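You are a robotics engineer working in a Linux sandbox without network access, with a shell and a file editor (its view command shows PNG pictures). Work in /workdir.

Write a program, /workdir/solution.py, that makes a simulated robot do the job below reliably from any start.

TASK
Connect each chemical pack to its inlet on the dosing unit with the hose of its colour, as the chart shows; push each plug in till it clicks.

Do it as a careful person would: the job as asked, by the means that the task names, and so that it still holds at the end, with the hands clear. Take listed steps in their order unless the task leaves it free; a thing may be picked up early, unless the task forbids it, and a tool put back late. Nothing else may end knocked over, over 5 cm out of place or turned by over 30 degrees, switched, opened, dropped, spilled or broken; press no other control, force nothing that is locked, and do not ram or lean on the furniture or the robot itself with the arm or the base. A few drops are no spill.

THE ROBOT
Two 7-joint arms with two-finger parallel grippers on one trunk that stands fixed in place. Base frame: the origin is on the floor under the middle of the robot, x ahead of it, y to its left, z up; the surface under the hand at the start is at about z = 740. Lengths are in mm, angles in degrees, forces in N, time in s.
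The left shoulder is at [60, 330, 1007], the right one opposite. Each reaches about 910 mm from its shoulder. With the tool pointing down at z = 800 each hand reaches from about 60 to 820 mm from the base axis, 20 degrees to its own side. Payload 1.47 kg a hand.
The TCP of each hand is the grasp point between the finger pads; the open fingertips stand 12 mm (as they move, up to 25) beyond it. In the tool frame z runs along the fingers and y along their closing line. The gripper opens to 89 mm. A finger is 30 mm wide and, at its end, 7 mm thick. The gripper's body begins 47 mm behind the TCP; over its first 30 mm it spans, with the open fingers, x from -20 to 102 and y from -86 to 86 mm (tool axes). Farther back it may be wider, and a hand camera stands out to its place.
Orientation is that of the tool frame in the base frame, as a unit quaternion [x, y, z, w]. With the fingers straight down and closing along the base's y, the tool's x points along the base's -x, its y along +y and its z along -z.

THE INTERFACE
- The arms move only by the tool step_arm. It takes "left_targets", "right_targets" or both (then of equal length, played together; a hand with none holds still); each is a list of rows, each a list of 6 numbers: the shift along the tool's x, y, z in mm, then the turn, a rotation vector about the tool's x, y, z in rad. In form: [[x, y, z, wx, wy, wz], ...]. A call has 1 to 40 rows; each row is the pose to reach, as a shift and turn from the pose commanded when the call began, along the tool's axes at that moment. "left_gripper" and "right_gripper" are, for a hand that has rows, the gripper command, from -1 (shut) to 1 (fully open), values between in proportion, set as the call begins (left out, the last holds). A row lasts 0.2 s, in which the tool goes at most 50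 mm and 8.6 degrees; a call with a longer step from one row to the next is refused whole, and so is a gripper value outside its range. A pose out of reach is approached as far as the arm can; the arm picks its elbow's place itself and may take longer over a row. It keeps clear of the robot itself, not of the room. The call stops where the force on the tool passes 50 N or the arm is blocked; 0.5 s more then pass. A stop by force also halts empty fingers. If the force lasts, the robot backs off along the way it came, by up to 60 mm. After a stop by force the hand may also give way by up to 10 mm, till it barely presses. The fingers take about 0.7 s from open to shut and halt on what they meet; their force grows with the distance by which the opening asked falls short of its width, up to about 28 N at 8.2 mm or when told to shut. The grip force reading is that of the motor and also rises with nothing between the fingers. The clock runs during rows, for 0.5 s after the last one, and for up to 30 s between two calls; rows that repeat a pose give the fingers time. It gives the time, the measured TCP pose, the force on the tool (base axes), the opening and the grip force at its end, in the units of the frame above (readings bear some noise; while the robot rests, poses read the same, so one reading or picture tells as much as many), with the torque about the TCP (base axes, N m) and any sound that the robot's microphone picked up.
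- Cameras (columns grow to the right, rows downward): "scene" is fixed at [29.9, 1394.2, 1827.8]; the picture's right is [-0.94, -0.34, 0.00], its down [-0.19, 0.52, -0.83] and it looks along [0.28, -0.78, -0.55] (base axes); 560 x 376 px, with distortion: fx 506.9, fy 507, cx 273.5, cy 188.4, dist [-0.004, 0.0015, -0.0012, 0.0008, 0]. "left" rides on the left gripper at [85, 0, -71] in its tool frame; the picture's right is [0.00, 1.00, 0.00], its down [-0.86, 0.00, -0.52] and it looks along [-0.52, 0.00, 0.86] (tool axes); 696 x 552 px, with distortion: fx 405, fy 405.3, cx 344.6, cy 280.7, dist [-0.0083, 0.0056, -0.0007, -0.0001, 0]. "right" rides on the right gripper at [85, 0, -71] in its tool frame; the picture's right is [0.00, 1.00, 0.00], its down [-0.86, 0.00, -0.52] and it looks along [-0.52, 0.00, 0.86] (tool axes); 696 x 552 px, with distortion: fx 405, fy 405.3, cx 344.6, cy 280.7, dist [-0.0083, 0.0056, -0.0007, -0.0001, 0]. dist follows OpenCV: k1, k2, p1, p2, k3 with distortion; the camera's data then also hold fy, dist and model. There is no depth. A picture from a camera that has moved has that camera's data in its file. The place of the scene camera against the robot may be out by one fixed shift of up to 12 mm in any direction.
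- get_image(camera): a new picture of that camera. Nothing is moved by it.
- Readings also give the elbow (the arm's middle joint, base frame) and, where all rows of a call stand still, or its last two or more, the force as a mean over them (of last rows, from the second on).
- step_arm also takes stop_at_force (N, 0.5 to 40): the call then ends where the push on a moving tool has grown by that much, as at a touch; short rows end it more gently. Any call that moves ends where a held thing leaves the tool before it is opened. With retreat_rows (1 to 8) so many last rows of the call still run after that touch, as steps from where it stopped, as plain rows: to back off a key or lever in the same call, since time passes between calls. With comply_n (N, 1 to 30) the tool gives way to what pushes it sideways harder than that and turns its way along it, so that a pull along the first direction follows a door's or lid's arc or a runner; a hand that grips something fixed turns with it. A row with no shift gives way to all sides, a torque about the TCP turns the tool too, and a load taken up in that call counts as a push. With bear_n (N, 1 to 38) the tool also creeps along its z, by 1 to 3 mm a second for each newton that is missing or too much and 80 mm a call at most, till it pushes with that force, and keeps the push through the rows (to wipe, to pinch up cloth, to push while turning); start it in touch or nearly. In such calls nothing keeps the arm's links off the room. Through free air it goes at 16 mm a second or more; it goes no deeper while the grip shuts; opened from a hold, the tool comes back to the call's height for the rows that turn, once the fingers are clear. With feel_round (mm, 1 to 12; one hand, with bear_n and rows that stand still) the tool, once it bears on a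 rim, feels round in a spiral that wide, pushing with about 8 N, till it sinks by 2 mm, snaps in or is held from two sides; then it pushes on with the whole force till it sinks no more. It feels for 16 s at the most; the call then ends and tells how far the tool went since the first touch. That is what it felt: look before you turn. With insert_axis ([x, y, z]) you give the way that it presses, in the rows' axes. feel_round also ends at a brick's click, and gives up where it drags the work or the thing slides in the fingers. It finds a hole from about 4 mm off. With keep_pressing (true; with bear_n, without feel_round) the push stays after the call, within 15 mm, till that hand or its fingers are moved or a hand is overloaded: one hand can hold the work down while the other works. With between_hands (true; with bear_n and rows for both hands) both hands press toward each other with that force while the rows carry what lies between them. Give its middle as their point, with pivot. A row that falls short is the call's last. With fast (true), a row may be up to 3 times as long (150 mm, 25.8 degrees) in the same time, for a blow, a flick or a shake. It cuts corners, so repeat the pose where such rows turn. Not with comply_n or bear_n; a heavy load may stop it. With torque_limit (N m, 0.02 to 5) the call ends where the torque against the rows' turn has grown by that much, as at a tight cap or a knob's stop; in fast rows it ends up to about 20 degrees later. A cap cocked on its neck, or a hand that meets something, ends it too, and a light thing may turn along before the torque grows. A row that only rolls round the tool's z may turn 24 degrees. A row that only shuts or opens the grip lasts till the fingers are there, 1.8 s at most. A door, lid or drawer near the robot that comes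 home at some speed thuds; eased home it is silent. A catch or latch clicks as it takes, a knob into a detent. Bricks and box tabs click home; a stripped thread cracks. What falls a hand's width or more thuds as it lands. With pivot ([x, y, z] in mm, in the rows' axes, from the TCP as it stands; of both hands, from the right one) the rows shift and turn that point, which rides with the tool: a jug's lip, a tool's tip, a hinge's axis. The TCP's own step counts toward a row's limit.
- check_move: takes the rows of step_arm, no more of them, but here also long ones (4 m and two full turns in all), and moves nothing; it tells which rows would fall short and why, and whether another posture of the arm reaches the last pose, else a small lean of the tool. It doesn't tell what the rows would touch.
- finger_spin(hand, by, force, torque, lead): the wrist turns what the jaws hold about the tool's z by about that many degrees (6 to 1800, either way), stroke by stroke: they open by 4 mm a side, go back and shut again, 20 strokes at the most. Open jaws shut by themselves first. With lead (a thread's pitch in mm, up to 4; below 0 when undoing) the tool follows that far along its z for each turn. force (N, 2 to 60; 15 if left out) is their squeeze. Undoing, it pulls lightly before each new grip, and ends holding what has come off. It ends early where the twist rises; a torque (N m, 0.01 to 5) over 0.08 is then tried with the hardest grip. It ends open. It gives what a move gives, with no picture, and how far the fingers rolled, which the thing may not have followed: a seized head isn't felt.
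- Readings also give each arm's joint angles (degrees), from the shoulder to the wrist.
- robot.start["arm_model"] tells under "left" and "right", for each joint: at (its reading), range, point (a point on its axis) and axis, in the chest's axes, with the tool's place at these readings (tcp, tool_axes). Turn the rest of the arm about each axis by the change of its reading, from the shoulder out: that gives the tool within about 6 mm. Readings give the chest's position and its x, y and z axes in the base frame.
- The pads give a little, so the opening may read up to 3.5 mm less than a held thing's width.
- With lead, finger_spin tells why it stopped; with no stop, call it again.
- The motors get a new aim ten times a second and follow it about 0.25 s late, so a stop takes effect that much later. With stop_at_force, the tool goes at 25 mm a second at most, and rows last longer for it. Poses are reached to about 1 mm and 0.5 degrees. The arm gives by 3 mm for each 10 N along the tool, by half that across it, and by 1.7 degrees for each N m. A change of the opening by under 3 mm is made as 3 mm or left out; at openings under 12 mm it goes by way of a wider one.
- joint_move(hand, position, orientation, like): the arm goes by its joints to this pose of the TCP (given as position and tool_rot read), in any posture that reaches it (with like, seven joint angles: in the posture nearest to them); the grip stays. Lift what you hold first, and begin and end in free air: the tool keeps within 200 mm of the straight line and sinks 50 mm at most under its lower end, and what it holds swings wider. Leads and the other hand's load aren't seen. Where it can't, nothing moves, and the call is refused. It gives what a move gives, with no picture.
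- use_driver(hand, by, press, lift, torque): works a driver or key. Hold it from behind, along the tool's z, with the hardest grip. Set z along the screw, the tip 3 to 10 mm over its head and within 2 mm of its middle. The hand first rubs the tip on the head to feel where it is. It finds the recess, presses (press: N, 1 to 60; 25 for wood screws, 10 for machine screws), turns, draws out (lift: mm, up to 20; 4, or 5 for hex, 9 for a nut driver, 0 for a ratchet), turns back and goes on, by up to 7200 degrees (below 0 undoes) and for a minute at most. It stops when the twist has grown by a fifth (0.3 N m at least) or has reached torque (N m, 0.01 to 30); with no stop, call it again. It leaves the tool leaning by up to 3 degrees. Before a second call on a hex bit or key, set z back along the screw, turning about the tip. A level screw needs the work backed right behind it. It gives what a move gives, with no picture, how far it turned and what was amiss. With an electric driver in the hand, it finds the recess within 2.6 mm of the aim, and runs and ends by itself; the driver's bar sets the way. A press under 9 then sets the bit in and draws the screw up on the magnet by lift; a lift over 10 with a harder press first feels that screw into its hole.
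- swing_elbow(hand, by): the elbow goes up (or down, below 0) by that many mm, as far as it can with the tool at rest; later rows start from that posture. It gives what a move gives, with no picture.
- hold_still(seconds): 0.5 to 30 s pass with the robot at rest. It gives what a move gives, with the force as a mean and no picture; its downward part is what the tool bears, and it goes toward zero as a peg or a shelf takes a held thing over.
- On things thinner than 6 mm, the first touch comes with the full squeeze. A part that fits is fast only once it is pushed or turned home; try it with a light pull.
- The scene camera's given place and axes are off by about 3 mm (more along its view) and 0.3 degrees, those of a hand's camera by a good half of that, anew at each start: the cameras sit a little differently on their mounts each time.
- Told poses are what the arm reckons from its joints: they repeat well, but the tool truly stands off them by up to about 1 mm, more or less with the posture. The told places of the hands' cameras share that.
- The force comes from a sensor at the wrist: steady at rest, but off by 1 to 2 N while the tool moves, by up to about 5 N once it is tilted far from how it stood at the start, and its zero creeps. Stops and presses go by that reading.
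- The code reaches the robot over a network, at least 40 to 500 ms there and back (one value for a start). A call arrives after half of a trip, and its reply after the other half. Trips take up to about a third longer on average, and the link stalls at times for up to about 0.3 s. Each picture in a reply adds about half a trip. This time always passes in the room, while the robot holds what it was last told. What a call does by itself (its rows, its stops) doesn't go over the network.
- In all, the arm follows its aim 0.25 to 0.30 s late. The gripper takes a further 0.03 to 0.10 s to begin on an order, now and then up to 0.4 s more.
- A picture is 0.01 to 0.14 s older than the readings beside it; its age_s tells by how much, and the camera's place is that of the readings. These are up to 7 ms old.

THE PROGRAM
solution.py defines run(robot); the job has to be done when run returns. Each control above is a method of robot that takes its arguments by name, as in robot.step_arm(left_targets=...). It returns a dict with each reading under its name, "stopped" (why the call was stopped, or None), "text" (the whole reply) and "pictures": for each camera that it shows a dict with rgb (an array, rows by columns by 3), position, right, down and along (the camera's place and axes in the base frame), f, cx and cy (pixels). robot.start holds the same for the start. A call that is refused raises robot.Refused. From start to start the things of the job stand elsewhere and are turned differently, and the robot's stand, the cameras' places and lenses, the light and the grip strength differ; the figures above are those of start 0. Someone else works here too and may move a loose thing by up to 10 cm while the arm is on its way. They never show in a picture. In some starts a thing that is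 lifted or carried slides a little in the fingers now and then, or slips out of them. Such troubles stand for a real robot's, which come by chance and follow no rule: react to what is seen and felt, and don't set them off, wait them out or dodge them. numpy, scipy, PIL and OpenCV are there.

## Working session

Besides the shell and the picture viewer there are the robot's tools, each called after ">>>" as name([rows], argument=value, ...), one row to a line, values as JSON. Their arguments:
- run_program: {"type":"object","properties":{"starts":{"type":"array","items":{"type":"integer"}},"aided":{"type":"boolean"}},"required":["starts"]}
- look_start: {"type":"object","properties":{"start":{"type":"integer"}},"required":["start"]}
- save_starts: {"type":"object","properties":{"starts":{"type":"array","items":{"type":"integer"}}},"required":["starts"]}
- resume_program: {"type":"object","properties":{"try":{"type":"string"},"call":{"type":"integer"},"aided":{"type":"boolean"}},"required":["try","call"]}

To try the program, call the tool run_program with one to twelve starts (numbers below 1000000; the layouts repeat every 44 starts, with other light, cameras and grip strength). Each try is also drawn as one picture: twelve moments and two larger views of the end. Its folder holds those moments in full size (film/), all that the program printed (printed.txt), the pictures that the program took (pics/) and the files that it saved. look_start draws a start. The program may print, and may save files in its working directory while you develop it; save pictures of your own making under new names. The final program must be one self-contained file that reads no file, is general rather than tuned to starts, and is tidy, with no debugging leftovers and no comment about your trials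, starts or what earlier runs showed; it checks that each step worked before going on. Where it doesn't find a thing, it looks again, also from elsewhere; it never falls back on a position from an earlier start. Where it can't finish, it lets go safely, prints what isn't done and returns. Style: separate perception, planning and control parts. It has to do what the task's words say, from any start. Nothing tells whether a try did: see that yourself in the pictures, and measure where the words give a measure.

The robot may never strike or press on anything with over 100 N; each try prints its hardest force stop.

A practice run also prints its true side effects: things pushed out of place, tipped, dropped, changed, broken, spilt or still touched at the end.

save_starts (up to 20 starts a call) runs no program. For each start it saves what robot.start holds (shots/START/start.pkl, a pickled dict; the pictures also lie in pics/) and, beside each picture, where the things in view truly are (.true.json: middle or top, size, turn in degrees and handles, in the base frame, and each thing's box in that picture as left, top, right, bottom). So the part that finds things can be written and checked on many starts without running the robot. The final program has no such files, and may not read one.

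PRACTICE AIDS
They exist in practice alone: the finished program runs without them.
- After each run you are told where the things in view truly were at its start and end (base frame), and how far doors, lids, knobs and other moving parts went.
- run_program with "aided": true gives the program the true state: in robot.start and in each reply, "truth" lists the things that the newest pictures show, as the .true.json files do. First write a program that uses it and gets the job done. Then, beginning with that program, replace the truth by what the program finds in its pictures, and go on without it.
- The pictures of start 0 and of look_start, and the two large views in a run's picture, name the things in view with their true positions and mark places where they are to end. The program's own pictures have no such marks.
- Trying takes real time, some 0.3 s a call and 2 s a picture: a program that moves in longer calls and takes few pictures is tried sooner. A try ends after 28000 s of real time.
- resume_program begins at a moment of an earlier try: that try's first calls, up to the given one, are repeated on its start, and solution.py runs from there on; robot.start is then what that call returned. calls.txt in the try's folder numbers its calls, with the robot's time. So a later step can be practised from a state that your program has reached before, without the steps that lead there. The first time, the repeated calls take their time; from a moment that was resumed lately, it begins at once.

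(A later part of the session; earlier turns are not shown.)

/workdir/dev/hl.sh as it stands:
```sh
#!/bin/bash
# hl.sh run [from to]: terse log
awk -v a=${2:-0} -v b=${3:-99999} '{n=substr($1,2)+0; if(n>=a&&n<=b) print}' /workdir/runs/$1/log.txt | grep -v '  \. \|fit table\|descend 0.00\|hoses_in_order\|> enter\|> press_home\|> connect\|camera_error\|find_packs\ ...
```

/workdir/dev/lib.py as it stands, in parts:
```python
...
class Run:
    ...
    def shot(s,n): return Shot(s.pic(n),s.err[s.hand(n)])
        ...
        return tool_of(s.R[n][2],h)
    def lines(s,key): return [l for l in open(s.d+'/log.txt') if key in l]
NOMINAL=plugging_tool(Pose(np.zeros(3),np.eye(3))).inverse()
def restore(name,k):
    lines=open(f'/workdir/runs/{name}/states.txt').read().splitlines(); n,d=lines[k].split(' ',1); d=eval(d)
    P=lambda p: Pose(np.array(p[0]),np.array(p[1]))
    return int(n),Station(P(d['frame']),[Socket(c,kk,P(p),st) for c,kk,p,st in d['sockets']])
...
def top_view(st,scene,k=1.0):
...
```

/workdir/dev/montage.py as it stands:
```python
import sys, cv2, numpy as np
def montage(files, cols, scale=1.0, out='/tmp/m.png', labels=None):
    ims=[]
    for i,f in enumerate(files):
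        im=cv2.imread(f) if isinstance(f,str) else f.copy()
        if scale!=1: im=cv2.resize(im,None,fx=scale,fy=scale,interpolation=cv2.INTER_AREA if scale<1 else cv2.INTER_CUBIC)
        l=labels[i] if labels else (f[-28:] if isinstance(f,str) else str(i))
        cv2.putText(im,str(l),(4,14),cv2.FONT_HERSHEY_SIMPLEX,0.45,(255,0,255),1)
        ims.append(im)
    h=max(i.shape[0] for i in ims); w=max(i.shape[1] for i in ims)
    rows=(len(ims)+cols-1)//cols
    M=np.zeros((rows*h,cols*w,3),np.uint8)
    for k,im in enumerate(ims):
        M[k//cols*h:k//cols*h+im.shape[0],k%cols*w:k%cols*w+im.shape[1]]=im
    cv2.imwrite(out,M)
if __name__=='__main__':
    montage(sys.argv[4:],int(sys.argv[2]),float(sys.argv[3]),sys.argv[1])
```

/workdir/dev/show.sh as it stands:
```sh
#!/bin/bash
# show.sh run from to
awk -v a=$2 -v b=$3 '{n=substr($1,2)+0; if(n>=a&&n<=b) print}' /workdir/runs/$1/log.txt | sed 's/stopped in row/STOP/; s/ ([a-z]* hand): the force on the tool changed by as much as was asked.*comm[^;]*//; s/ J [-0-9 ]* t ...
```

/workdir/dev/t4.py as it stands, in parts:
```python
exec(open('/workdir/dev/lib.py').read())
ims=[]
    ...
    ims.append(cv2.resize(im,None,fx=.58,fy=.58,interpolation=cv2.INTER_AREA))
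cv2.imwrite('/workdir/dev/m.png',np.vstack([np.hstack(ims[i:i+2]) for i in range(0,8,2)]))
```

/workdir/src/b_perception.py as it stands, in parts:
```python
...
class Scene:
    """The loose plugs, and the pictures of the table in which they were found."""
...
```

>>> run_program(starts=[1,2,5,6,9,15,21,28])

```text
start 1: the program ran to its end; ended at 624 s after 321 calls; force stops 0; side effects: dosing sanitiser b on the floor; picture: runs/011_start1/film.png
truly, at the start (base frame, mm): red hose middle [380.0, -141.0, 744.0]; red hose plug middle [325.0, 146.0, 749.0], turned 62.0 degrees; red hose plug middle [417.0, -429.0, 749.0], turned 23.0 degrees; blue hose middle [393.0, 60.0, 745.0]; blue hose plug middle [432.0, 349.0, 749.0], turned 175.0 degrees; blue hose plug middle [311.0, -219.0, 749.0], turned -25.0 degrees; green hose middle [494.0, 16.0, 745.0]; green hose plug middle [526.0, 304.0, 749.0], turned -14.0 degrees; green hose plug middle [474.0, -276.0, 749.0], turned 159.0 degrees; yellow hose middle [499.0, 91.0, 747.0]; yellow hose plug middle [456.0, 379.0, 749.0], turned -74.0 degrees; yellow hose plug middle [528.0, -200.0, 749.0], turned 0.0 degrees; detergent pack middle [635.0, 165.0, 825.0], turned -90.0 degrees; sanitiser pack middle [635.0, -245.0, 825.0], turned -90.0 degrees; descaler pack middle [635.0, 275.0, 825.0], turned -90.0 degrees
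truly, at the end (base frame, mm): red hose middle [411.0, 75.0, 761.0]; red hose plug middle [550.0, 165.0, 790.0], turned 45.0 degrees; red hose plug middle [549.0, -70.0, 790.0], turned -173.0 degrees; blue hose middle [445.0, -173.0, 773.0]; blue hose plug middle [549.0, -129.0, 790.0], turned 88.0 degrees; blue hose plug middle [550.0, -354.0, 790.0], turned 88.0 degrees; green hose middle [110.0, -201.0, 39.0]; green hose plug middle [237.0, 55.0, 55.0], turned -39.0 degrees; green hose plug middle [41.0, -479.0, 9.0], turned 168.0 degrees; yellow hose middle [423.0, 103.0, 767.0]; yellow hose plug middle [550.0, 275.0, 790.0], turned 2.0 degrees; yellow hose plug middle [549.0, -10.0, 790.0], turned 102.0 degrees; sanitiser pack middle [635.0, -245.0, 825.0], turned -90.0 degrees; detergent pack middle [636.0, 165.0, 825.0], turned -90.0 degrees; rinse aid pack middle [636.0, -355.0, 825.0], turned -90.0 degrees; descaler pack middle [636.0, 275.0, 825.0], turned -90.0 degrees
Not done: the green hose at its pack, the green hose at its inlet
calls 321 real 878 s

start 2: the program ran to its end; ended at 531 s after 309 calls; force stops 0; side effects: none; picture: runs/011_start2/film.png
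truly, at the start (base frame, mm): red hose middle [382.0, 16.0, 744.0]; red hose plug middle [385.0, 309.0, 749.0], turned 94.0 degrees; red hose plug middle [379.0, -277.0, 749.0], turned 21.0 degrees; blue hose middle [312.0, 24.0, 744.0]; blue hose plug middle [305.0, 317.0, 749.0], turned 172.0 degrees; blue hose plug middle [321.0, -269.0, 749.0], turned 18.0 degrees; green hose middle [496.0, 84.0, 744.0]; green hose plug middle [523.0, 375.0, 749.0], turned 165.0 degrees; green hose plug middle [471.0, -208.0, 749.0], turned 6.0 degrees; yellow hose middle [468.0, 192.0, 744.0]; yellow hose plug middle [506.0, 483.0, 749.0], turned 163.0 degrees; yellow hose plug middle [429.0, -98.0, 749.0], turned 20.0 degrees; sanitiser pack middle [635.0, -145.0, 825.0], turned -90.0 degrees; rinse aid pack middle [635.0, -255.0, 825.0], turned -90.0 degrees
truly, at the end (base frame, mm): red hose middle [409.0, 155.0, 759.0]; red hose plug middle [550.0, 265.0, 790.0], turned -128.0 degrees; red hose plug middle [549.0, 30.0, 790.0], turned -178.0 degrees; blue hose middle [462.0, -62.0, 774.0]; blue hose plug middle [549.0, -29.0, 790.0], turned 99.0 degrees; blue hose plug middle [550.0, -254.0, 790.0], turned -135.0 degrees; green hose middle [416.0, 3.0, 762.0]; green hose plug middle [549.0, 150.0, 790.0], turned 17.0 degrees; green hose plug middle [550.0, -145.0, 790.0], turned 169.0 degrees; yellow hose middle [420.0, 210.0, 763.0]; yellow hose plug middle [549.0, 375.0, 790.0], turned 8.0 degrees; yellow hose plug middle [549.0, 90.0, 790.0], turned 14.0 degrees; sanitiser pack middle [636.0, -145.0, 825.0], turned -90.0 degrees; rinse aid pack middle [636.0, -255.0, 825.0], turned -90.0 degrees; detergent pack middle [636.0, 265.0, 825.0], turned -90.0 degrees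; descaler pack middle [636.0, 375.0, 825.0], turned -90.0 degrees
All four hoses are connected; all eight plugs clicked.
calls 309 real 728 s

start 5: the program ran to its end; ended at 702 s after 324 calls; force stops 0; side effects: dosing descaler b on the floor; picture: runs/011_start5/film.png
truly, at the start (base frame, mm): red hose middle [368.0, -62.0, 746.0]; red hose plug middle [412.0, 224.0, 749.0], turned 166.0 degrees; red hose plug middle [366.0, -354.0, 749.0], turned -1.0 degrees; blue hose middle [273.0, 45.0, 744.0]; blue hose plug middle [256.0, 338.0, 749.0], turned 155.0 degrees; blue hose plug middle [292.0, -247.0, 749.0], turned 41.0 degrees; green hose middle [430.0, 82.0, 744.0]; green hose plug middle [440.0, 375.0, 749.0], turned 121.0 degrees; green hose plug middle [420.0, -211.0, 749.0], turned 62.0 degrees; yellow hose middle [326.0, 32.0, 744.0]; yellow hose plug middle [375.0, 307.0, 749.0], turned 4.0 degrees; yellow hose plug middle [175.0, -192.0, 696.0], turned 134.0 degrees; sanitiser pack middle [585.0, -195.0, 825.0], turned -90.0 degrees; detergent pack middle [585.0, 215.0, 825.0], turned -90.0 degrees; rinse aid pack middle [585.0, -305.0, 825.0], turned -90.0 degrees; descaler pack middle [585.0, 325.0, 825.0], turned -90.0 degrees
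truly, at the end (base frame, mm): red hose middle [361.0, 77.0, 763.0]; red hose plug middle [500.0, 215.0, 790.0], turned -153.0 degrees; red hose plug middle [499.0, -20.0, 790.0], turned 39.0 degrees; blue hose middle [369.0, -153.0, 764.0]; blue hose plug middle [499.0, -79.0, 790.0], turned 80.0 degrees; blue hose plug middle [500.0, -304.0, 790.0], turned 166.0 degrees; green hose middle [365.0, -47.0, 763.0]; green hose plug middle [499.0, 100.0, 790.0], turned -6.0 degrees; green hose plug middle [500.0, -195.0, 790.0], turned 168.0 degrees; yellow hose middle [283.0, 73.0, 25.0]; sanitiser pack middle [586.0, -195.0, 825.0], turned -90.0 degrees; detergent pack middle [586.0, 215.0, 825.0], turned -90.0 degrees; rinse aid pack middle [586.0, -305.0, 825.0], turned -90.0 degrees; descaler pack middle [585.0, 325.0, 825.0], turned -90.0 degrees
Not done: the yellow hose at its pack, the yellow hose at its inlet
calls 324 real 1141 s

start 6: the program ran to its end; ended at 757 s after 394 calls; force stops 0; side effects: none; picture: runs/011_start6/film.png
truly, at the start (base frame, mm): red hose middle [355.0, -43.0, 744.0]; red hose plug middle [329.0, 249.0, 749.0], turned 132.0 degrees; red hose plug middle [380.0, -335.0, 749.0], turned 26.0 degrees; blue hose middle [283.0, 58.0, 744.0]; blue hose plug middle [298.0, 351.0, 749.0], turned 168.0 degrees; blue hose plug middle [270.0, -235.0, 749.0], turned 13.0 degrees; green hose middle [443.0, 3.0, 746.0]; green hose plug middle [449.0, 293.0, 749.0], turned 8.0 degrees; green hose plug middle [395.0, -286.0, 749.0], turned 172.0 degrees; yellow hose middle [443.0, 94.0, 744.0]; yellow hose plug middle [403.0, 384.0, 749.0], turned 81.0 degrees; yellow hose plug middle [488.0, -195.0, 749.0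], turned 161.0 degrees; detergent pack middle [585.0, 265.0, 825.0], turned -90.0 degrees; descaler pack middle [585.0, 375.0, 825.0], turned -90.0 degrees; sanitiser pack middle [585.0, -145.0, 825.0], turned -90.0 degrees
truly, at the end (base frame, mm): red hose middle [358.0, 169.0, 762.0]; red hose plug middle [500.0, 265.0, 790.0], turned -75.0 degrees; red hose plug middle [499.0, 30.0, 790.0], turned 124.0 degrees; blue hose middle [394.0, -73.0, 776.0]; blue hose plug middle [499.0, -29.0, 790.0], turned 43.0 degrees; blue hose plug middle [500.0, -254.0, 790.0], turned -159.0 degrees; green hose middle [363.0, 12.0, 762.0]; green hose plug middle [499.0, 150.0, 790.0], turned -90.0 degrees; green hose plug middle [500.0, -144.0, 790.0], turned -91.0 degrees; yellow hose middle [372.0, 203.0, 770.0]; yellow hose plug middle [500.0, 375.0, 790.0], turned -45.0 degrees; yellow hose plug middle [499.0, 90.0, 790.0], turned -112.0 degrees; sanitiser pack middle [586.0, -145.0, 825.0], turned -90.0 degrees; rinse aid pack middle [586.0, -255.0, 825.0], turned -90.0 degrees; detergent pack middle [586.0, 265.0, 825.0], turned -90.0 degrees; descaler pack middle [586.0, 375.0, 825.0], turned -90.0 degrees
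Trying anew: the yellow hose cannot be pinched there
All four hoses are connected; all eight plugs clicked.
calls 394 real 1008 s

start 9: the program ran to its end; ended at 620 s after 327 calls; force stops 0; side effects: none; picture: runs/011_start9/film.png
truly, at the start (base frame, mm): red hose middle [469.0, -44.0, 744.0]; red hose plug middle [494.0, 248.0, 749.0], turned 90.0 degrees; red hose plug middle [445.0, -336.0, 749.0], turned 17.0 degrees; blue hose middle [348.0, 194.0, 744.0]; blue hose plug middle [369.0, 486.0, 749.0], turned 166.0 degrees; blue hose plug middle [328.0, -98.0, 749.0], turned 12.0 degrees; green hose middle [512.0, 135.0, 744.0]; green hose plug middle [509.0, 428.0, 749.0], turned 171.0 degrees; green hose plug middle [517.0, -158.0, 749.0], turned 12.0 degrees; yellow hose middle [380.0, 61.0, 744.0]; yellow hose plug middle [421.0, 351.0, 749.0], turned 162.0 degrees; yellow hose plug middle [339.0, -229.0, 749.0], turned 26.0 degrees; sanitiser pack middle [635.0, -145.0, 825.0], turned -90.0 degrees
truly, at the end (base frame, mm): red hose middle [406.0, 152.0, 763.0]; red hose plug middle [549.0, 265.0, 790.0], turned -85.0 degrees; red hose plug middle [549.0, 30.0, 790.0], turned 153.0 degrees; blue hose middle [407.0, -141.0, 764.0]; blue hose plug middle [549.0, -30.0, 790.0], turned -102.0 degrees; blue hose plug middle [550.0, -255.0, 790.0], turned 82.0 degrees; green hose middle [415.0, 2.0, 763.0]; green hose plug middle [549.0, 150.0, 790.0], turned -48.0 degrees; green hose plug middle [550.0, -145.0, 790.0], turned 58.0 degrees; yellow hose middle [412.0, 232.0, 767.0]; yellow hose plug middle [550.0, 375.0, 790.0], turned 90.0 degrees; yellow hose plug middle [549.0, 90.0, 790.0], turned 91.0 degrees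; sanitiser pack middle [636.0, -145.0, 825.0], turned -90.0 degrees; rinse aid pack middle [636.0, -255.0, 825.0], turned -90.0 degrees; detergent pack middle [636.0, 265.0, 825.0], turned -90.0 degrees; descaler pack middle [636.0, 375.0, 825.0], turned -90.0 degrees
All four hoses are connected; all eight plugs clicked.
calls 327 real 857 s

start 15: the program ran to its end; ended at 609 s after 340 calls; force stops 0; side effects: none; picture: runs/011_start15/film.png
truly, at the start (base frame, mm): red hose middle [514.0, -139.0, 744.0]; red hose plug middle [550.0, 152.0, 749.0], turned 93.0 degrees; red hose plug middle [480.0, -430.0, 749.0], turned 91.0 degrees; blue hose middle [388.0, 52.0, 744.0]; blue hose plug middle [390.0, 345.0, 749.0], turned 170.0 degrees; blue hose plug middle [387.0, -241.0, 749.0], turned 16.0 degrees; green hose middle [499.0, -64.0, 747.0]; green hose plug middle [442.0, 223.0, 749.0], turned 16.0 degrees; green hose plug middle [557.0, -352.0, 749.0], turned 119.0 degrees; yellow hose middle [474.0, 2.0, 744.0]; yellow hose plug middle [499.0, 293.0, 749.0], turned 179.0 degrees; yellow hose plug middle [447.0, -289.0, 749.0], turned 13.0 degrees; sanitiser pack middle [685.0, -195.0, 825.0], turned -90.0 degrees
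truly, at the end (base frame, mm): red hose middle [457.0, 102.0, 763.0]; red hose plug middle [600.0, 215.0, 790.0], turned 108.0 degrees; red hose plug middle [599.0, -20.0, 790.0], turned -174.0 degrees; blue hose middle [456.0, -194.0, 763.0]; blue hose plug middle [599.0, -80.0, 790.0], turned 30.0 degrees; blue hose plug middle [600.0, -305.0, 790.0], turned 102.0 degrees; green hose middle [465.0, -49.0, 766.0]; green hose plug middle [599.0, 100.0, 790.0], turned 90.0 degrees; green hose plug middle [600.0, -195.0, 790.0], turned 90.0 degrees; yellow hose middle [461.0, 180.0, 767.0]; yellow hose plug middle [600.0, 325.0, 790.0], turned 44.0 degrees; yellow hose plug middle [599.0, 40.0, 790.0], turned -131.0 degrees; sanitiser pack middle [686.0, -195.0, 825.0], turned -90.0 degrees; rinse aid pack middle [686.0, -305.0, 825.0], turned -90.0 degrees; detergent pack middle [686.0, 215.0, 825.0], turned -90.0 degrees
All four hoses are connected; all eight plugs clicked.
calls 340 real 837 s

start 21: the program ran to its end; ended at 959 s after 480 calls; force stops 0; side effects: dosing descaler a does not stay where it was left; picture: runs/011_start21/film.png
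truly, at the start (base frame, mm): red hose middle [424.0, -65.0, 745.0]; red hose plug middle [352.0, 219.0, 749.0], turned 34.0 degrees; red hose plug middle [460.0, -353.0, 749.0], turned 13.0 degrees; blue hose middle [267.0, -65.0, 744.0]; blue hose plug middle [273.0, 229.0, 749.0], turned 169.0 degrees; blue hose plug middle [262.0, -357.0, 749.0], turned 15.0 degrees; green hose middle [488.0, -225.0, 744.0]; green hose plug middle [488.0, 67.0, 749.0], turned 137.0 degrees; green hose plug middle [496.0, -518.0, 749.0], turned 74.0 degrees; yellow hose middle [451.0, 43.0, 744.0]; yellow hose plug middle [442.0, 334.0, 749.0], turned -177.0 degrees; yellow hose plug middle [472.0, -246.0, 750.0], turned 4.0 degrees; detergent pack middle [585.0, 115.0, 825.0], turned -90.0 degrees; descaler pack middle [585.0, 225.0, 825.0], turned -90.0 degrees; sanitiser pack middle [585.0, -295.0, 825.0], turned -90.0 degrees; rinse aid pack middle [585.0, -405.0, 825.0], turned -90.0 degrees
truly, at the end (base frame, mm): red hose middle [368.0, -42.0, 768.0]; red hose plug middle [498.0, 113.0, 790.0], turned -86.0 degrees; red hose plug middle [499.0, -120.0, 790.0], turned -22.0 degrees; blue hose middle [371.0, -253.0, 761.0]; blue hose plug middle [499.0, -179.0, 790.0], turned -58.0 degrees; blue hose plug middle [500.0, -405.0, 790.0], turned -120.0 degrees; green hose middle [383.0, -120.0, 769.0]; green hose plug middle [499.0, 0.0, 790.0], turned 89.0 degrees; green hose plug middle [500.0, -294.0, 790.0], turned 89.0 degrees; yellow hose middle [207.0, -151.0, 625.0]; yellow hose plug middle [161.0, -260.0, 381.0], turned -131.0 degrees; yellow hose plug middle [380.0, -120.0, 749.0], turned 94.0 degrees; sanitiser pack middle [586.0, -295.0, 825.0], turned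 -90.0 degrees; rinse aid pack middle [586.0, -405.0, 825.0], turned -90.0 degrees; descaler pack middle [585.0, 225.0, 825.0], turned -90.0 degrees
Trying anew: the left arm fell short
Trying anew: the left arm fell short
Not done: the yellow hose at its pack, the yellow hose at its inlet
calls 480 real 1330 s

start 28: the program ran to its end; ended at 912 s after 533 calls; force stops 0; side effects: none; picture: runs/011_start28/film.png
truly, at the start (base frame, mm): red hose middle [466.0, -147.0, 744.0]; red hose plug middle [473.0, 144.0, 756.0], turned 101.0 degrees; red hose plug middle [470.0, -440.0, 749.0], turned 13.0 degrees; blue hose middle [287.0, 109.0, 744.0]; blue hose plug middle [276.0, 402.0, 749.0], turned 136.0 degrees; blue hose plug middle [301.0, -183.0, 749.0], turned 18.0 degrees; green hose middle [446.0, -70.0, 746.0]; green hose plug middle [461.0, 216.0, 749.0], turned 10.0 degrees; green hose plug middle [343.0, -340.0, 749.0], turned 150.0 degrees; yellow hose middle [399.0, 153.0, 744.0]; yellow hose plug middle [457.0, 433.0, 749.0], turned 149.0 degrees; yellow hose plug middle [250.0, -92.0, 749.0], turned -135.0 degrees; detergent pack middle [585.0, 215.0, 825.0], turned -90.0 degrees
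truly, at the end (base frame, mm): red hose middle [365.0, 123.0, 762.0]; red hose plug middle [500.0, 215.0, 790.0], turned -177.0 degrees; red hose plug middle [499.0, -20.0, 790.0], turned -175.0 degrees; blue hose middle [409.0, -112.0, 775.0]; blue hose plug middle [499.0, -79.0, 790.0], turned 117.0 degrees; blue hose plug middle [499.0, -302.0, 790.0], turned -93.0 degrees; green hose middle [389.0, -24.0, 767.0]; green hose plug middle [499.0, 100.0, 790.0], turned 87.0 degrees; green hose plug middle [500.0, -195.0, 790.0], turned -129.0 degrees; yellow hose middle [370.0, 164.0, 762.0]; yellow hose plug middle [500.0, 325.0, 790.0], turned 90.0 degrees; yellow hose plug middle [499.0, 40.0, 790.0], turned 91.0 degrees; sanitiser pack middle [586.0, -195.0, 825.0], turned -90.0 degrees; rinse aid pack middle [585.0, -304.0, 825.0], turned -91.0 degrees; detergent pack middle [586.0, 215.0, 825.0], turned -90.0 degrees; descaler pack middle [586.0, 325.0, 825.0], turned -90.0 degrees
Trying anew: a move through the air was stopped
Trying anew: a move through the air was stopped
Trying anew: a move through the air was stopped
Trying anew: a move through the air was stopped
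Trying anew: a move through the air was stopped
Trying anew: the fingers shut to 0.0 mm, not on 6
All four hoses are connected; all eight plugs clicked.
calls 533 real 1355 s
```

```bash
cd /workdir; cat > dev/seq.py <<'EOF'
exec(open('/workdir/dev/lib.py').read())
import re
name=sys.argv[1]; a=int(sys.argv[2]) if len(sys.argv)>2 else 0; cnt=int(sys.argv[3]) if len(sys.argv)>3 else 10
r=Run(name); _,st=restore(name,0); ims=[]
L=open(r.d+'/log.txt').read().splitlines()
for l in [l for l in L if '< look_over' in l][a:a+cnt]:
    n=int(l.split()[0][1:]); sc=Scene([],[r.shot(n-1),r.shot(n)]); im,px=top_view(st,sc)
    g=[x for x in L if x.startswith('#%d < next_grasps'%n)]
    txt=''
    for m in re.finditer(r'Grasp\((\w+) (\w+) (\w+) P\(([-\d.]+) ([-\d.]+)',g[0] if g else ''):
        cv2.circle(im,px(np.array([float(m[4]),float(m[5]),750.])),22,(255,0,255),3); txt=m[1]+' '+m[2]
    o=[x.split('order')[1] for x in L if x.startswith('#%d order'%n)]
    cv2.putText(im,'%d %s %s'%(n,txt,o[0] if o else ''),(5,340),0,1.0,(255,255,255),2)
    ims.append(cv2.resize(im,None,fx=.55,fy=.55,interpolation=cv2.INTER_AREA))
if len(ims)%2: ims.append(ims[0]*0)
cv2.imwrite('/workdir/dev/m.png',np.vstack([np.hstack(ims[i:i+2]) for i in range(0,len(ims),2)]))
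EOF
python3 dev/seq.py 011_start1 0 10; grep -h HEARD runs/011_*/log.txt
```

```text
#308 HEARD thud
#309 HEARD thud, thud
#423 HEARD thud
#255 HEARD thud
```

View /workdir/dev/m.png

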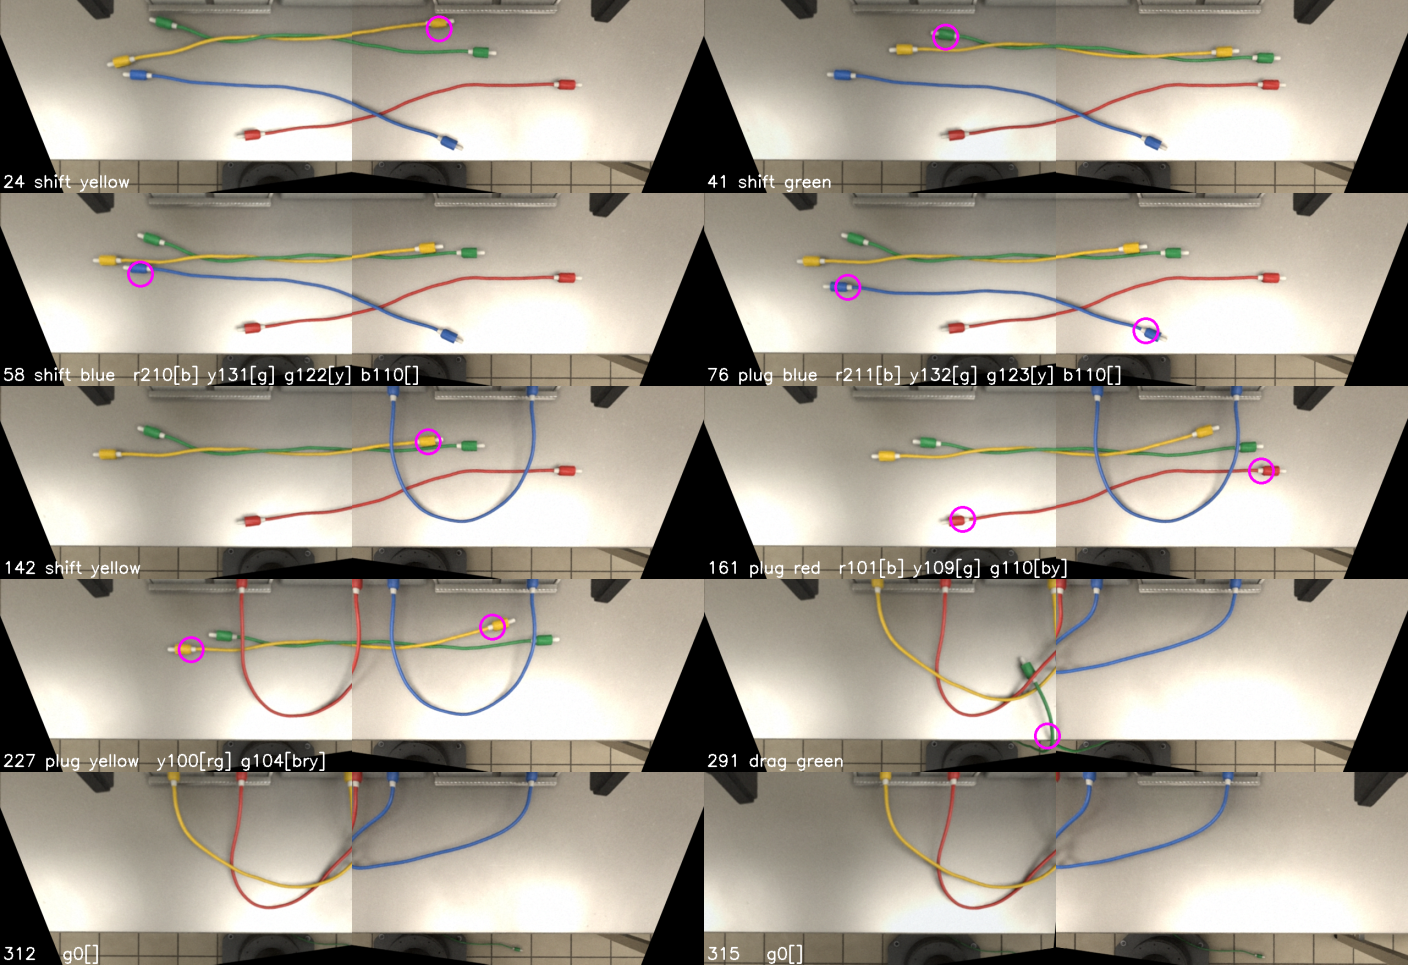

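```bash
cd /workdir; python3 dev/seq.py 011_start5 0 12; cp dev/m.png dev/m1.png; python3 dev/seq.py 011_start21 0 14
```

```text
(no output)
```

View /workdir/dev/m1.png

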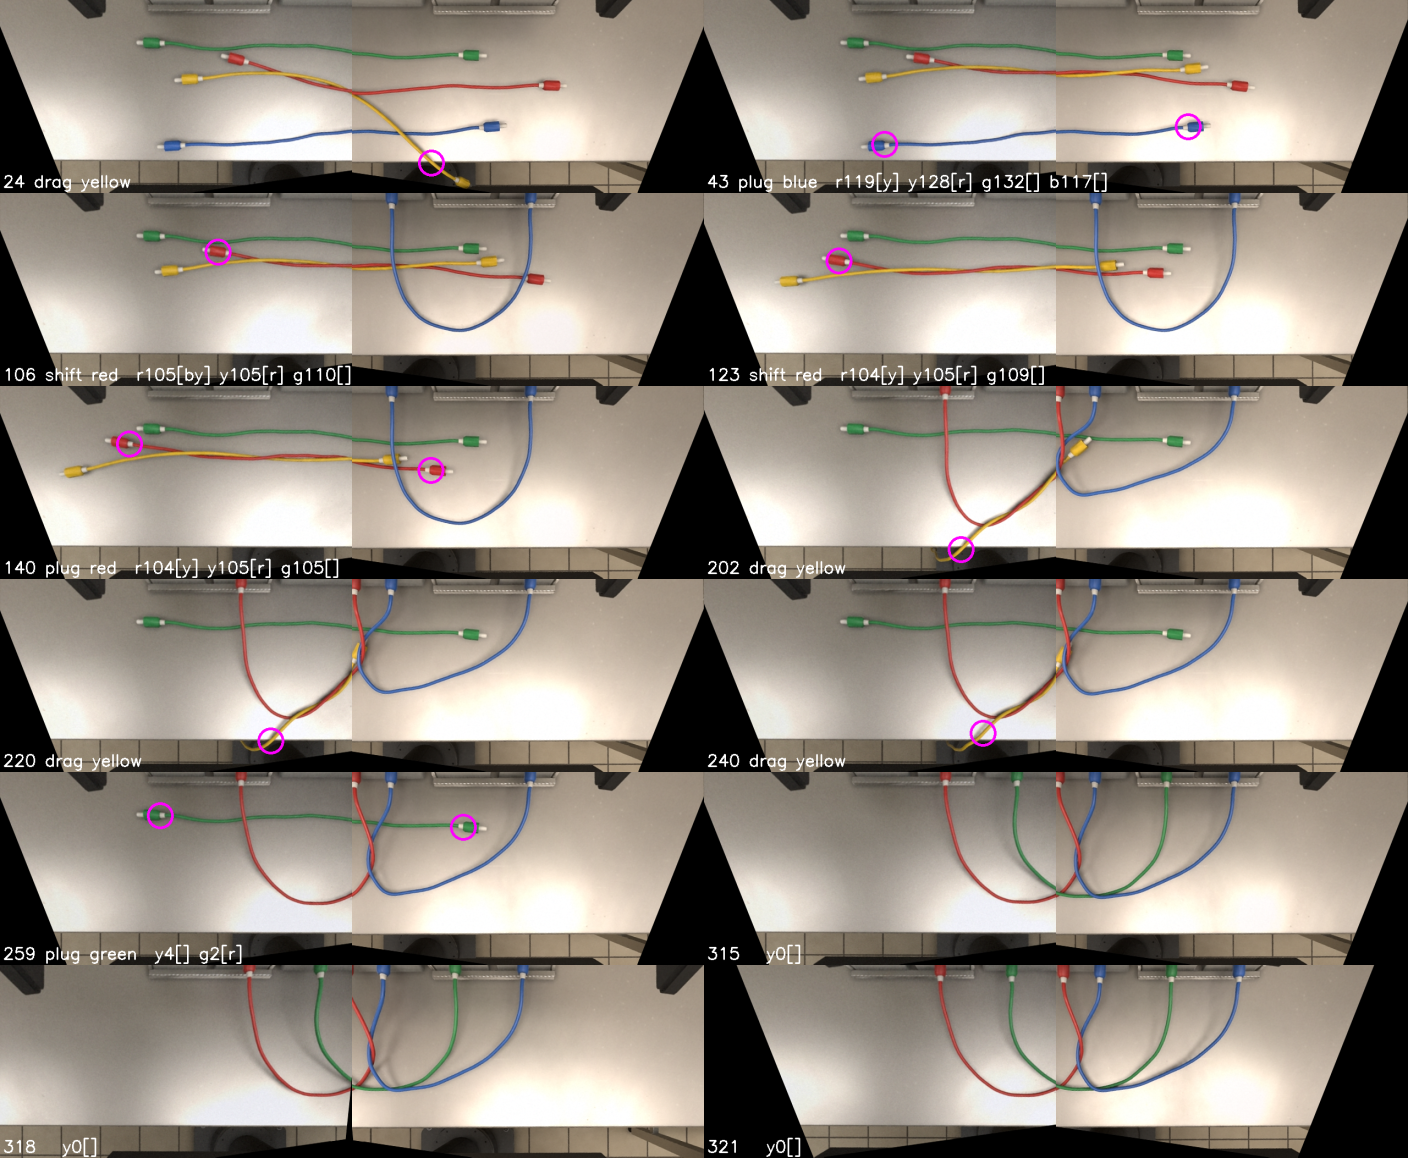

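View /workdir/dev/m.png

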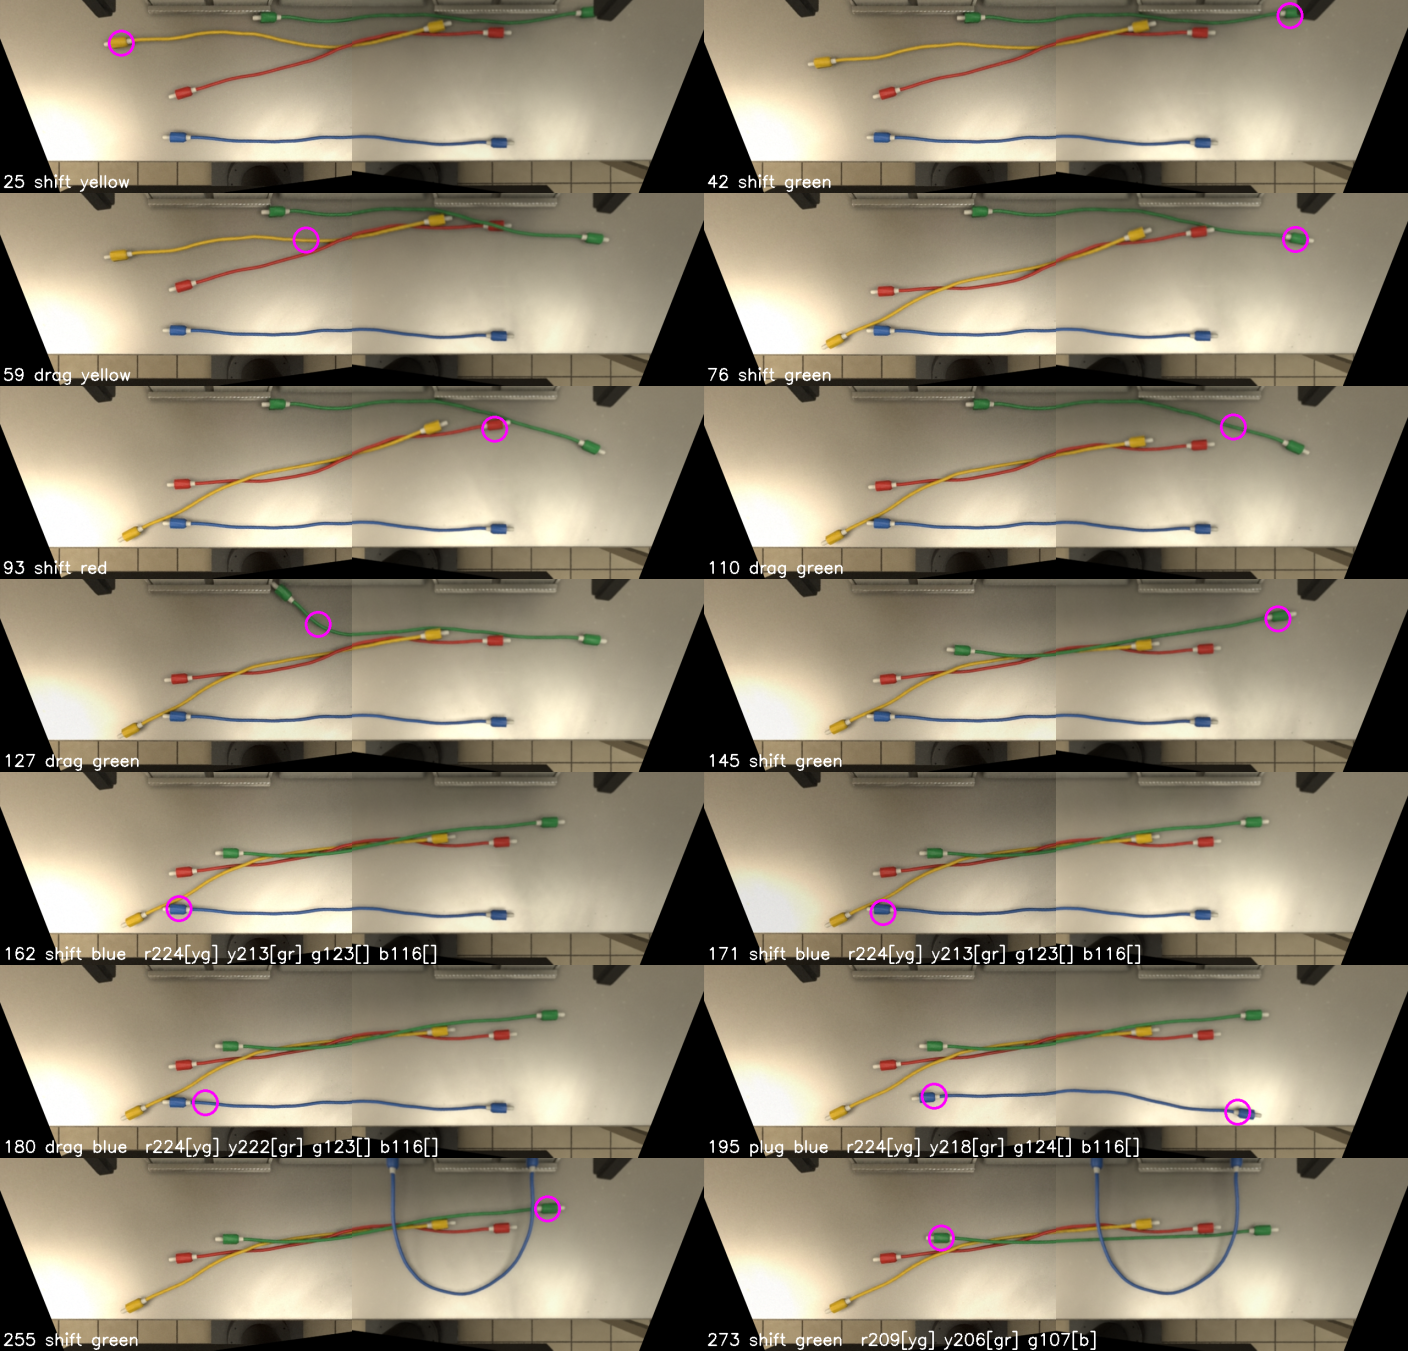

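```bash
cd /workdir; dev/show.sh 011_start21 162 172 190 | grep -v 'fit table' | cut -c1-170; grep '^#16[3-7] ' runs/011_start21/log.txt | grep '  \. ' | sed 's/.* J/J/' | cut -c1-260; dev/hl.sh 011_start28 | grep -v 'held \|hole \|push empty\|standoff\|look_over\|order' | cut -c1-130; python3 dev/seq.py 011_start28 0 16
```

```text
#162 < look_over Scene(g:373,131/90 b:272,225/89 r:393,-360/-86 b:262,-355/-91 y:399,-250/-84 r:339,214/96 y:254,302/117 g:428,-445/-88)
#162 order r224[yg] y213[gr] g123[] b116[]
#162 < next_grasps (Grasp(shift blue left P(271.9 224.8 772.8|88.7 0.3 0.0) c1.8 b0))
#163    . l 16 P(242.4 249.4 868.9|88.8 -12.1 0.1) F [-0.1 0.3 0.4] o22.4 t323/397  
#165    . l 4 P(247.3 232.9 843.0|88.8 -1.9 -14.1) F [0.2 0.1 -0.1] o22.4 t326/400  
#165 TROUBLE the left arm fell short
#165 > make_safe ()
#166    . l 6 P(246.7 233.1 1029.8|88.8 -2.0 -14.1) F [0.0 0.4 0.0] o22.4 t328/401  
#166 > unwind (left)
#167    . l 0 P(349.8 230.6 1119.8|-0.0 -0.0 0.1) F [0.1 0.3 0.3] o22.4 t331/403  
#167 > unwind (right)
#168    . r 0 P(349.9 -229.8 1120.0|-0.0 -0.0 -0.2) F [-0.4 -0.6 0.1] o88.8 t333/404  
#169    . l 3 P(380.9 139.9 1070.6|8.0 -14.9 0.0) F [0.1 0.4 0.6] o88.3 t334/404  
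#169    . r 3 P(380.6 -319.7 1069.4|-8.2 -15.0 0.4) F [-0.6 -0.3 0.1] o88.8 t334/404  
#171 < look_over Scene(g:373,131/91 r:393,-360/-86 b:263,-355/-91 b:272,225/88 y:399,-250/-84 r:339,214/96 y:254,302/117 g:429,-445/-88)
#171 order r224[yg] y213[gr] g123[] b116[]
#171 < next_grasps (Grasp(shift blue left P(264.9 224.9 770.6|88.2 0.3 -18.0) c2.3 b0))
#172    . l 16 P(242.5 248.2 868.7|88.4 -12.3 -0.1) F [0.0 0.4 0.4] o23.2 t340/411  
J 25 -63 -17 178 -4 60 -73 t323/397  
J 84 -115 -65 181 -80 111 -12 t326/400  
J 101 -86 -25 152 -42 108 -8 t328/401  
J 48 -35 -19 121 -11 92 -149 t331/403  
#24 < next_grasps ((shift red right P(468 -437 767|-91 -0 0) c0 b0))
#41 < next_grasps ((shift yellow left P(455 428 767|88 0 0) c0 b0))
#58 < next_grasps ((shift green left P(454 210 770|99 0 -18) c2 b0))
#75 < next_grasps ((plug green left P(391 214 770|99 26 0) c0 b0), (plug green right P(358 -327 770|-113 26 0) c0 b0))
#118 < push clicked depth 14.12 F [-13 1 1.9]
#129 < push clicked depth 14.58 F [-11 0 0.9]
#138 < next_grasps ((shift red left P(414 133 772|101 -0 0) c1 b0))
#156 < next_grasps ((plug red left P(348 127 770|101 25 -0) c0 b0), (plug red right P(431 -415 770|-91 26 0) c0 b0))
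#195 < push clicked depth 15.14 F [-11 0 -0.4]
#206 < push clicked depth 15.61 F [-11 -0 0.5]
#215 < next_grasps ((drag yellow right P(340 -58 765|-100 -0 0) c14 b77))
#218 < inspect_hose (drag yellow right P(344 -36 765|-99 -0 0) c15 b99)
#228 > unwind (left)
#232 < next_grasps ((drag blue right P(338 -126 765|-65 -0 0) c13 b51))
#235 < inspect_hose (drag blue right P(329 -102 765|-68 -0 0) c14 b76)
#238 < descend 0.71
#249 < next_grasps ((plug blue left P(270 438 770|93 26 0) c0 b0), (plug blue right P(349 -108 770|-77 25 0) c0 b0))
#289 < push clicked depth 13.88 F [-15 2 1.2]
#302 < push entered depth 10.07 F [-33 1 7.3]
#308 > press_again (blue-pack@[511 -305 789.6]:entered)
#316 < check_socket None
#317 > unwind (right)
#321 < next_grasps ((drag blue right P(441 -301 765|-14 -0 0) c14 b66))
#323 < inspect_hose (drag blue right P(420 -282 765|-26 -0 0) c15 b92)
#326 < descend 0.40
#329 TROUBLE a move through the air was stopped
#329 > make_safe ()
#337 < next_grasps ((drag blue right P(416 -291 765|-31 -0 0) c15 b93))
#339 < inspect_hose (drag blue right P(399 -273 765|-38 -0 0) c15 b117)
#344 TROUBLE a move through the air was stopped
#344 > make_safe ()
#352 < next_grasps ((drag blue right P(444 -311 765|-6 -0 0) c13 b58))
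#354 < inspect_hose (drag blue right P(423 -289 765|-23 -0 0) c14 b81)
#357 < descend 0.34
#360 TROUBLE a move through the air was stopped
#360 > make_safe ()
#368 < next_grasps ((drag blue right P(414 -300 765|-39 -0 0) c14 b86))
#370 < inspect_hose (drag blue right P(396 -277 765|-47 -0 0) c15 b115)
#375 TROUBLE a move through the air was stopped
#375 > make_safe ()
#383 < next_grasps ((drag blue right P(422 -312 765|-30 -0 0) c23 b337))
#385 < inspect_hose (drag blue right P(398 -280 765|-47 -0 0) c24 b373)
#390 TROUBLE a move through the air was stopped
#390 > make_safe ()
#398 < next_grasps ((drag blue right P(450 -320 765|6 -0 0) c14 b50))
#400 < inspect_hose (drag blue right P(450 -301 765|0 -0 0) c13 b48)
#404 TROUBLE the fingers shut to 0 mm, not on 6
#404 > make_safe ()
#410 < next_grasps ((drag blue right P(428 -319 765|-14 -0 0) c14 b78))
#412 < inspect_hose (drag blue right P(408 -297 767|-37 -0 7) c17 b102)
#423 HEARD thud
#425 < next_grasps ((plug blue right P(391 -388 770|-8 26 0) c0 b0))
#449 < push clicked depth 12.66 F [-16 0 2.4]
#456 > unwind (right)
#460 < next_grasps ((plug yellow left P(445 422 770|85 26 0) c0 b0), (plug yellow right P(408 -129 770|-100 25 0) c0 b0))
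#503 < push clicked depth 15.12 F [-18 2 1.5]
#515 < push clicked depth 15.31 F [-13 -1 0.8]
#520 > check_all ()
#533 > make_safe ()
#533 END
```

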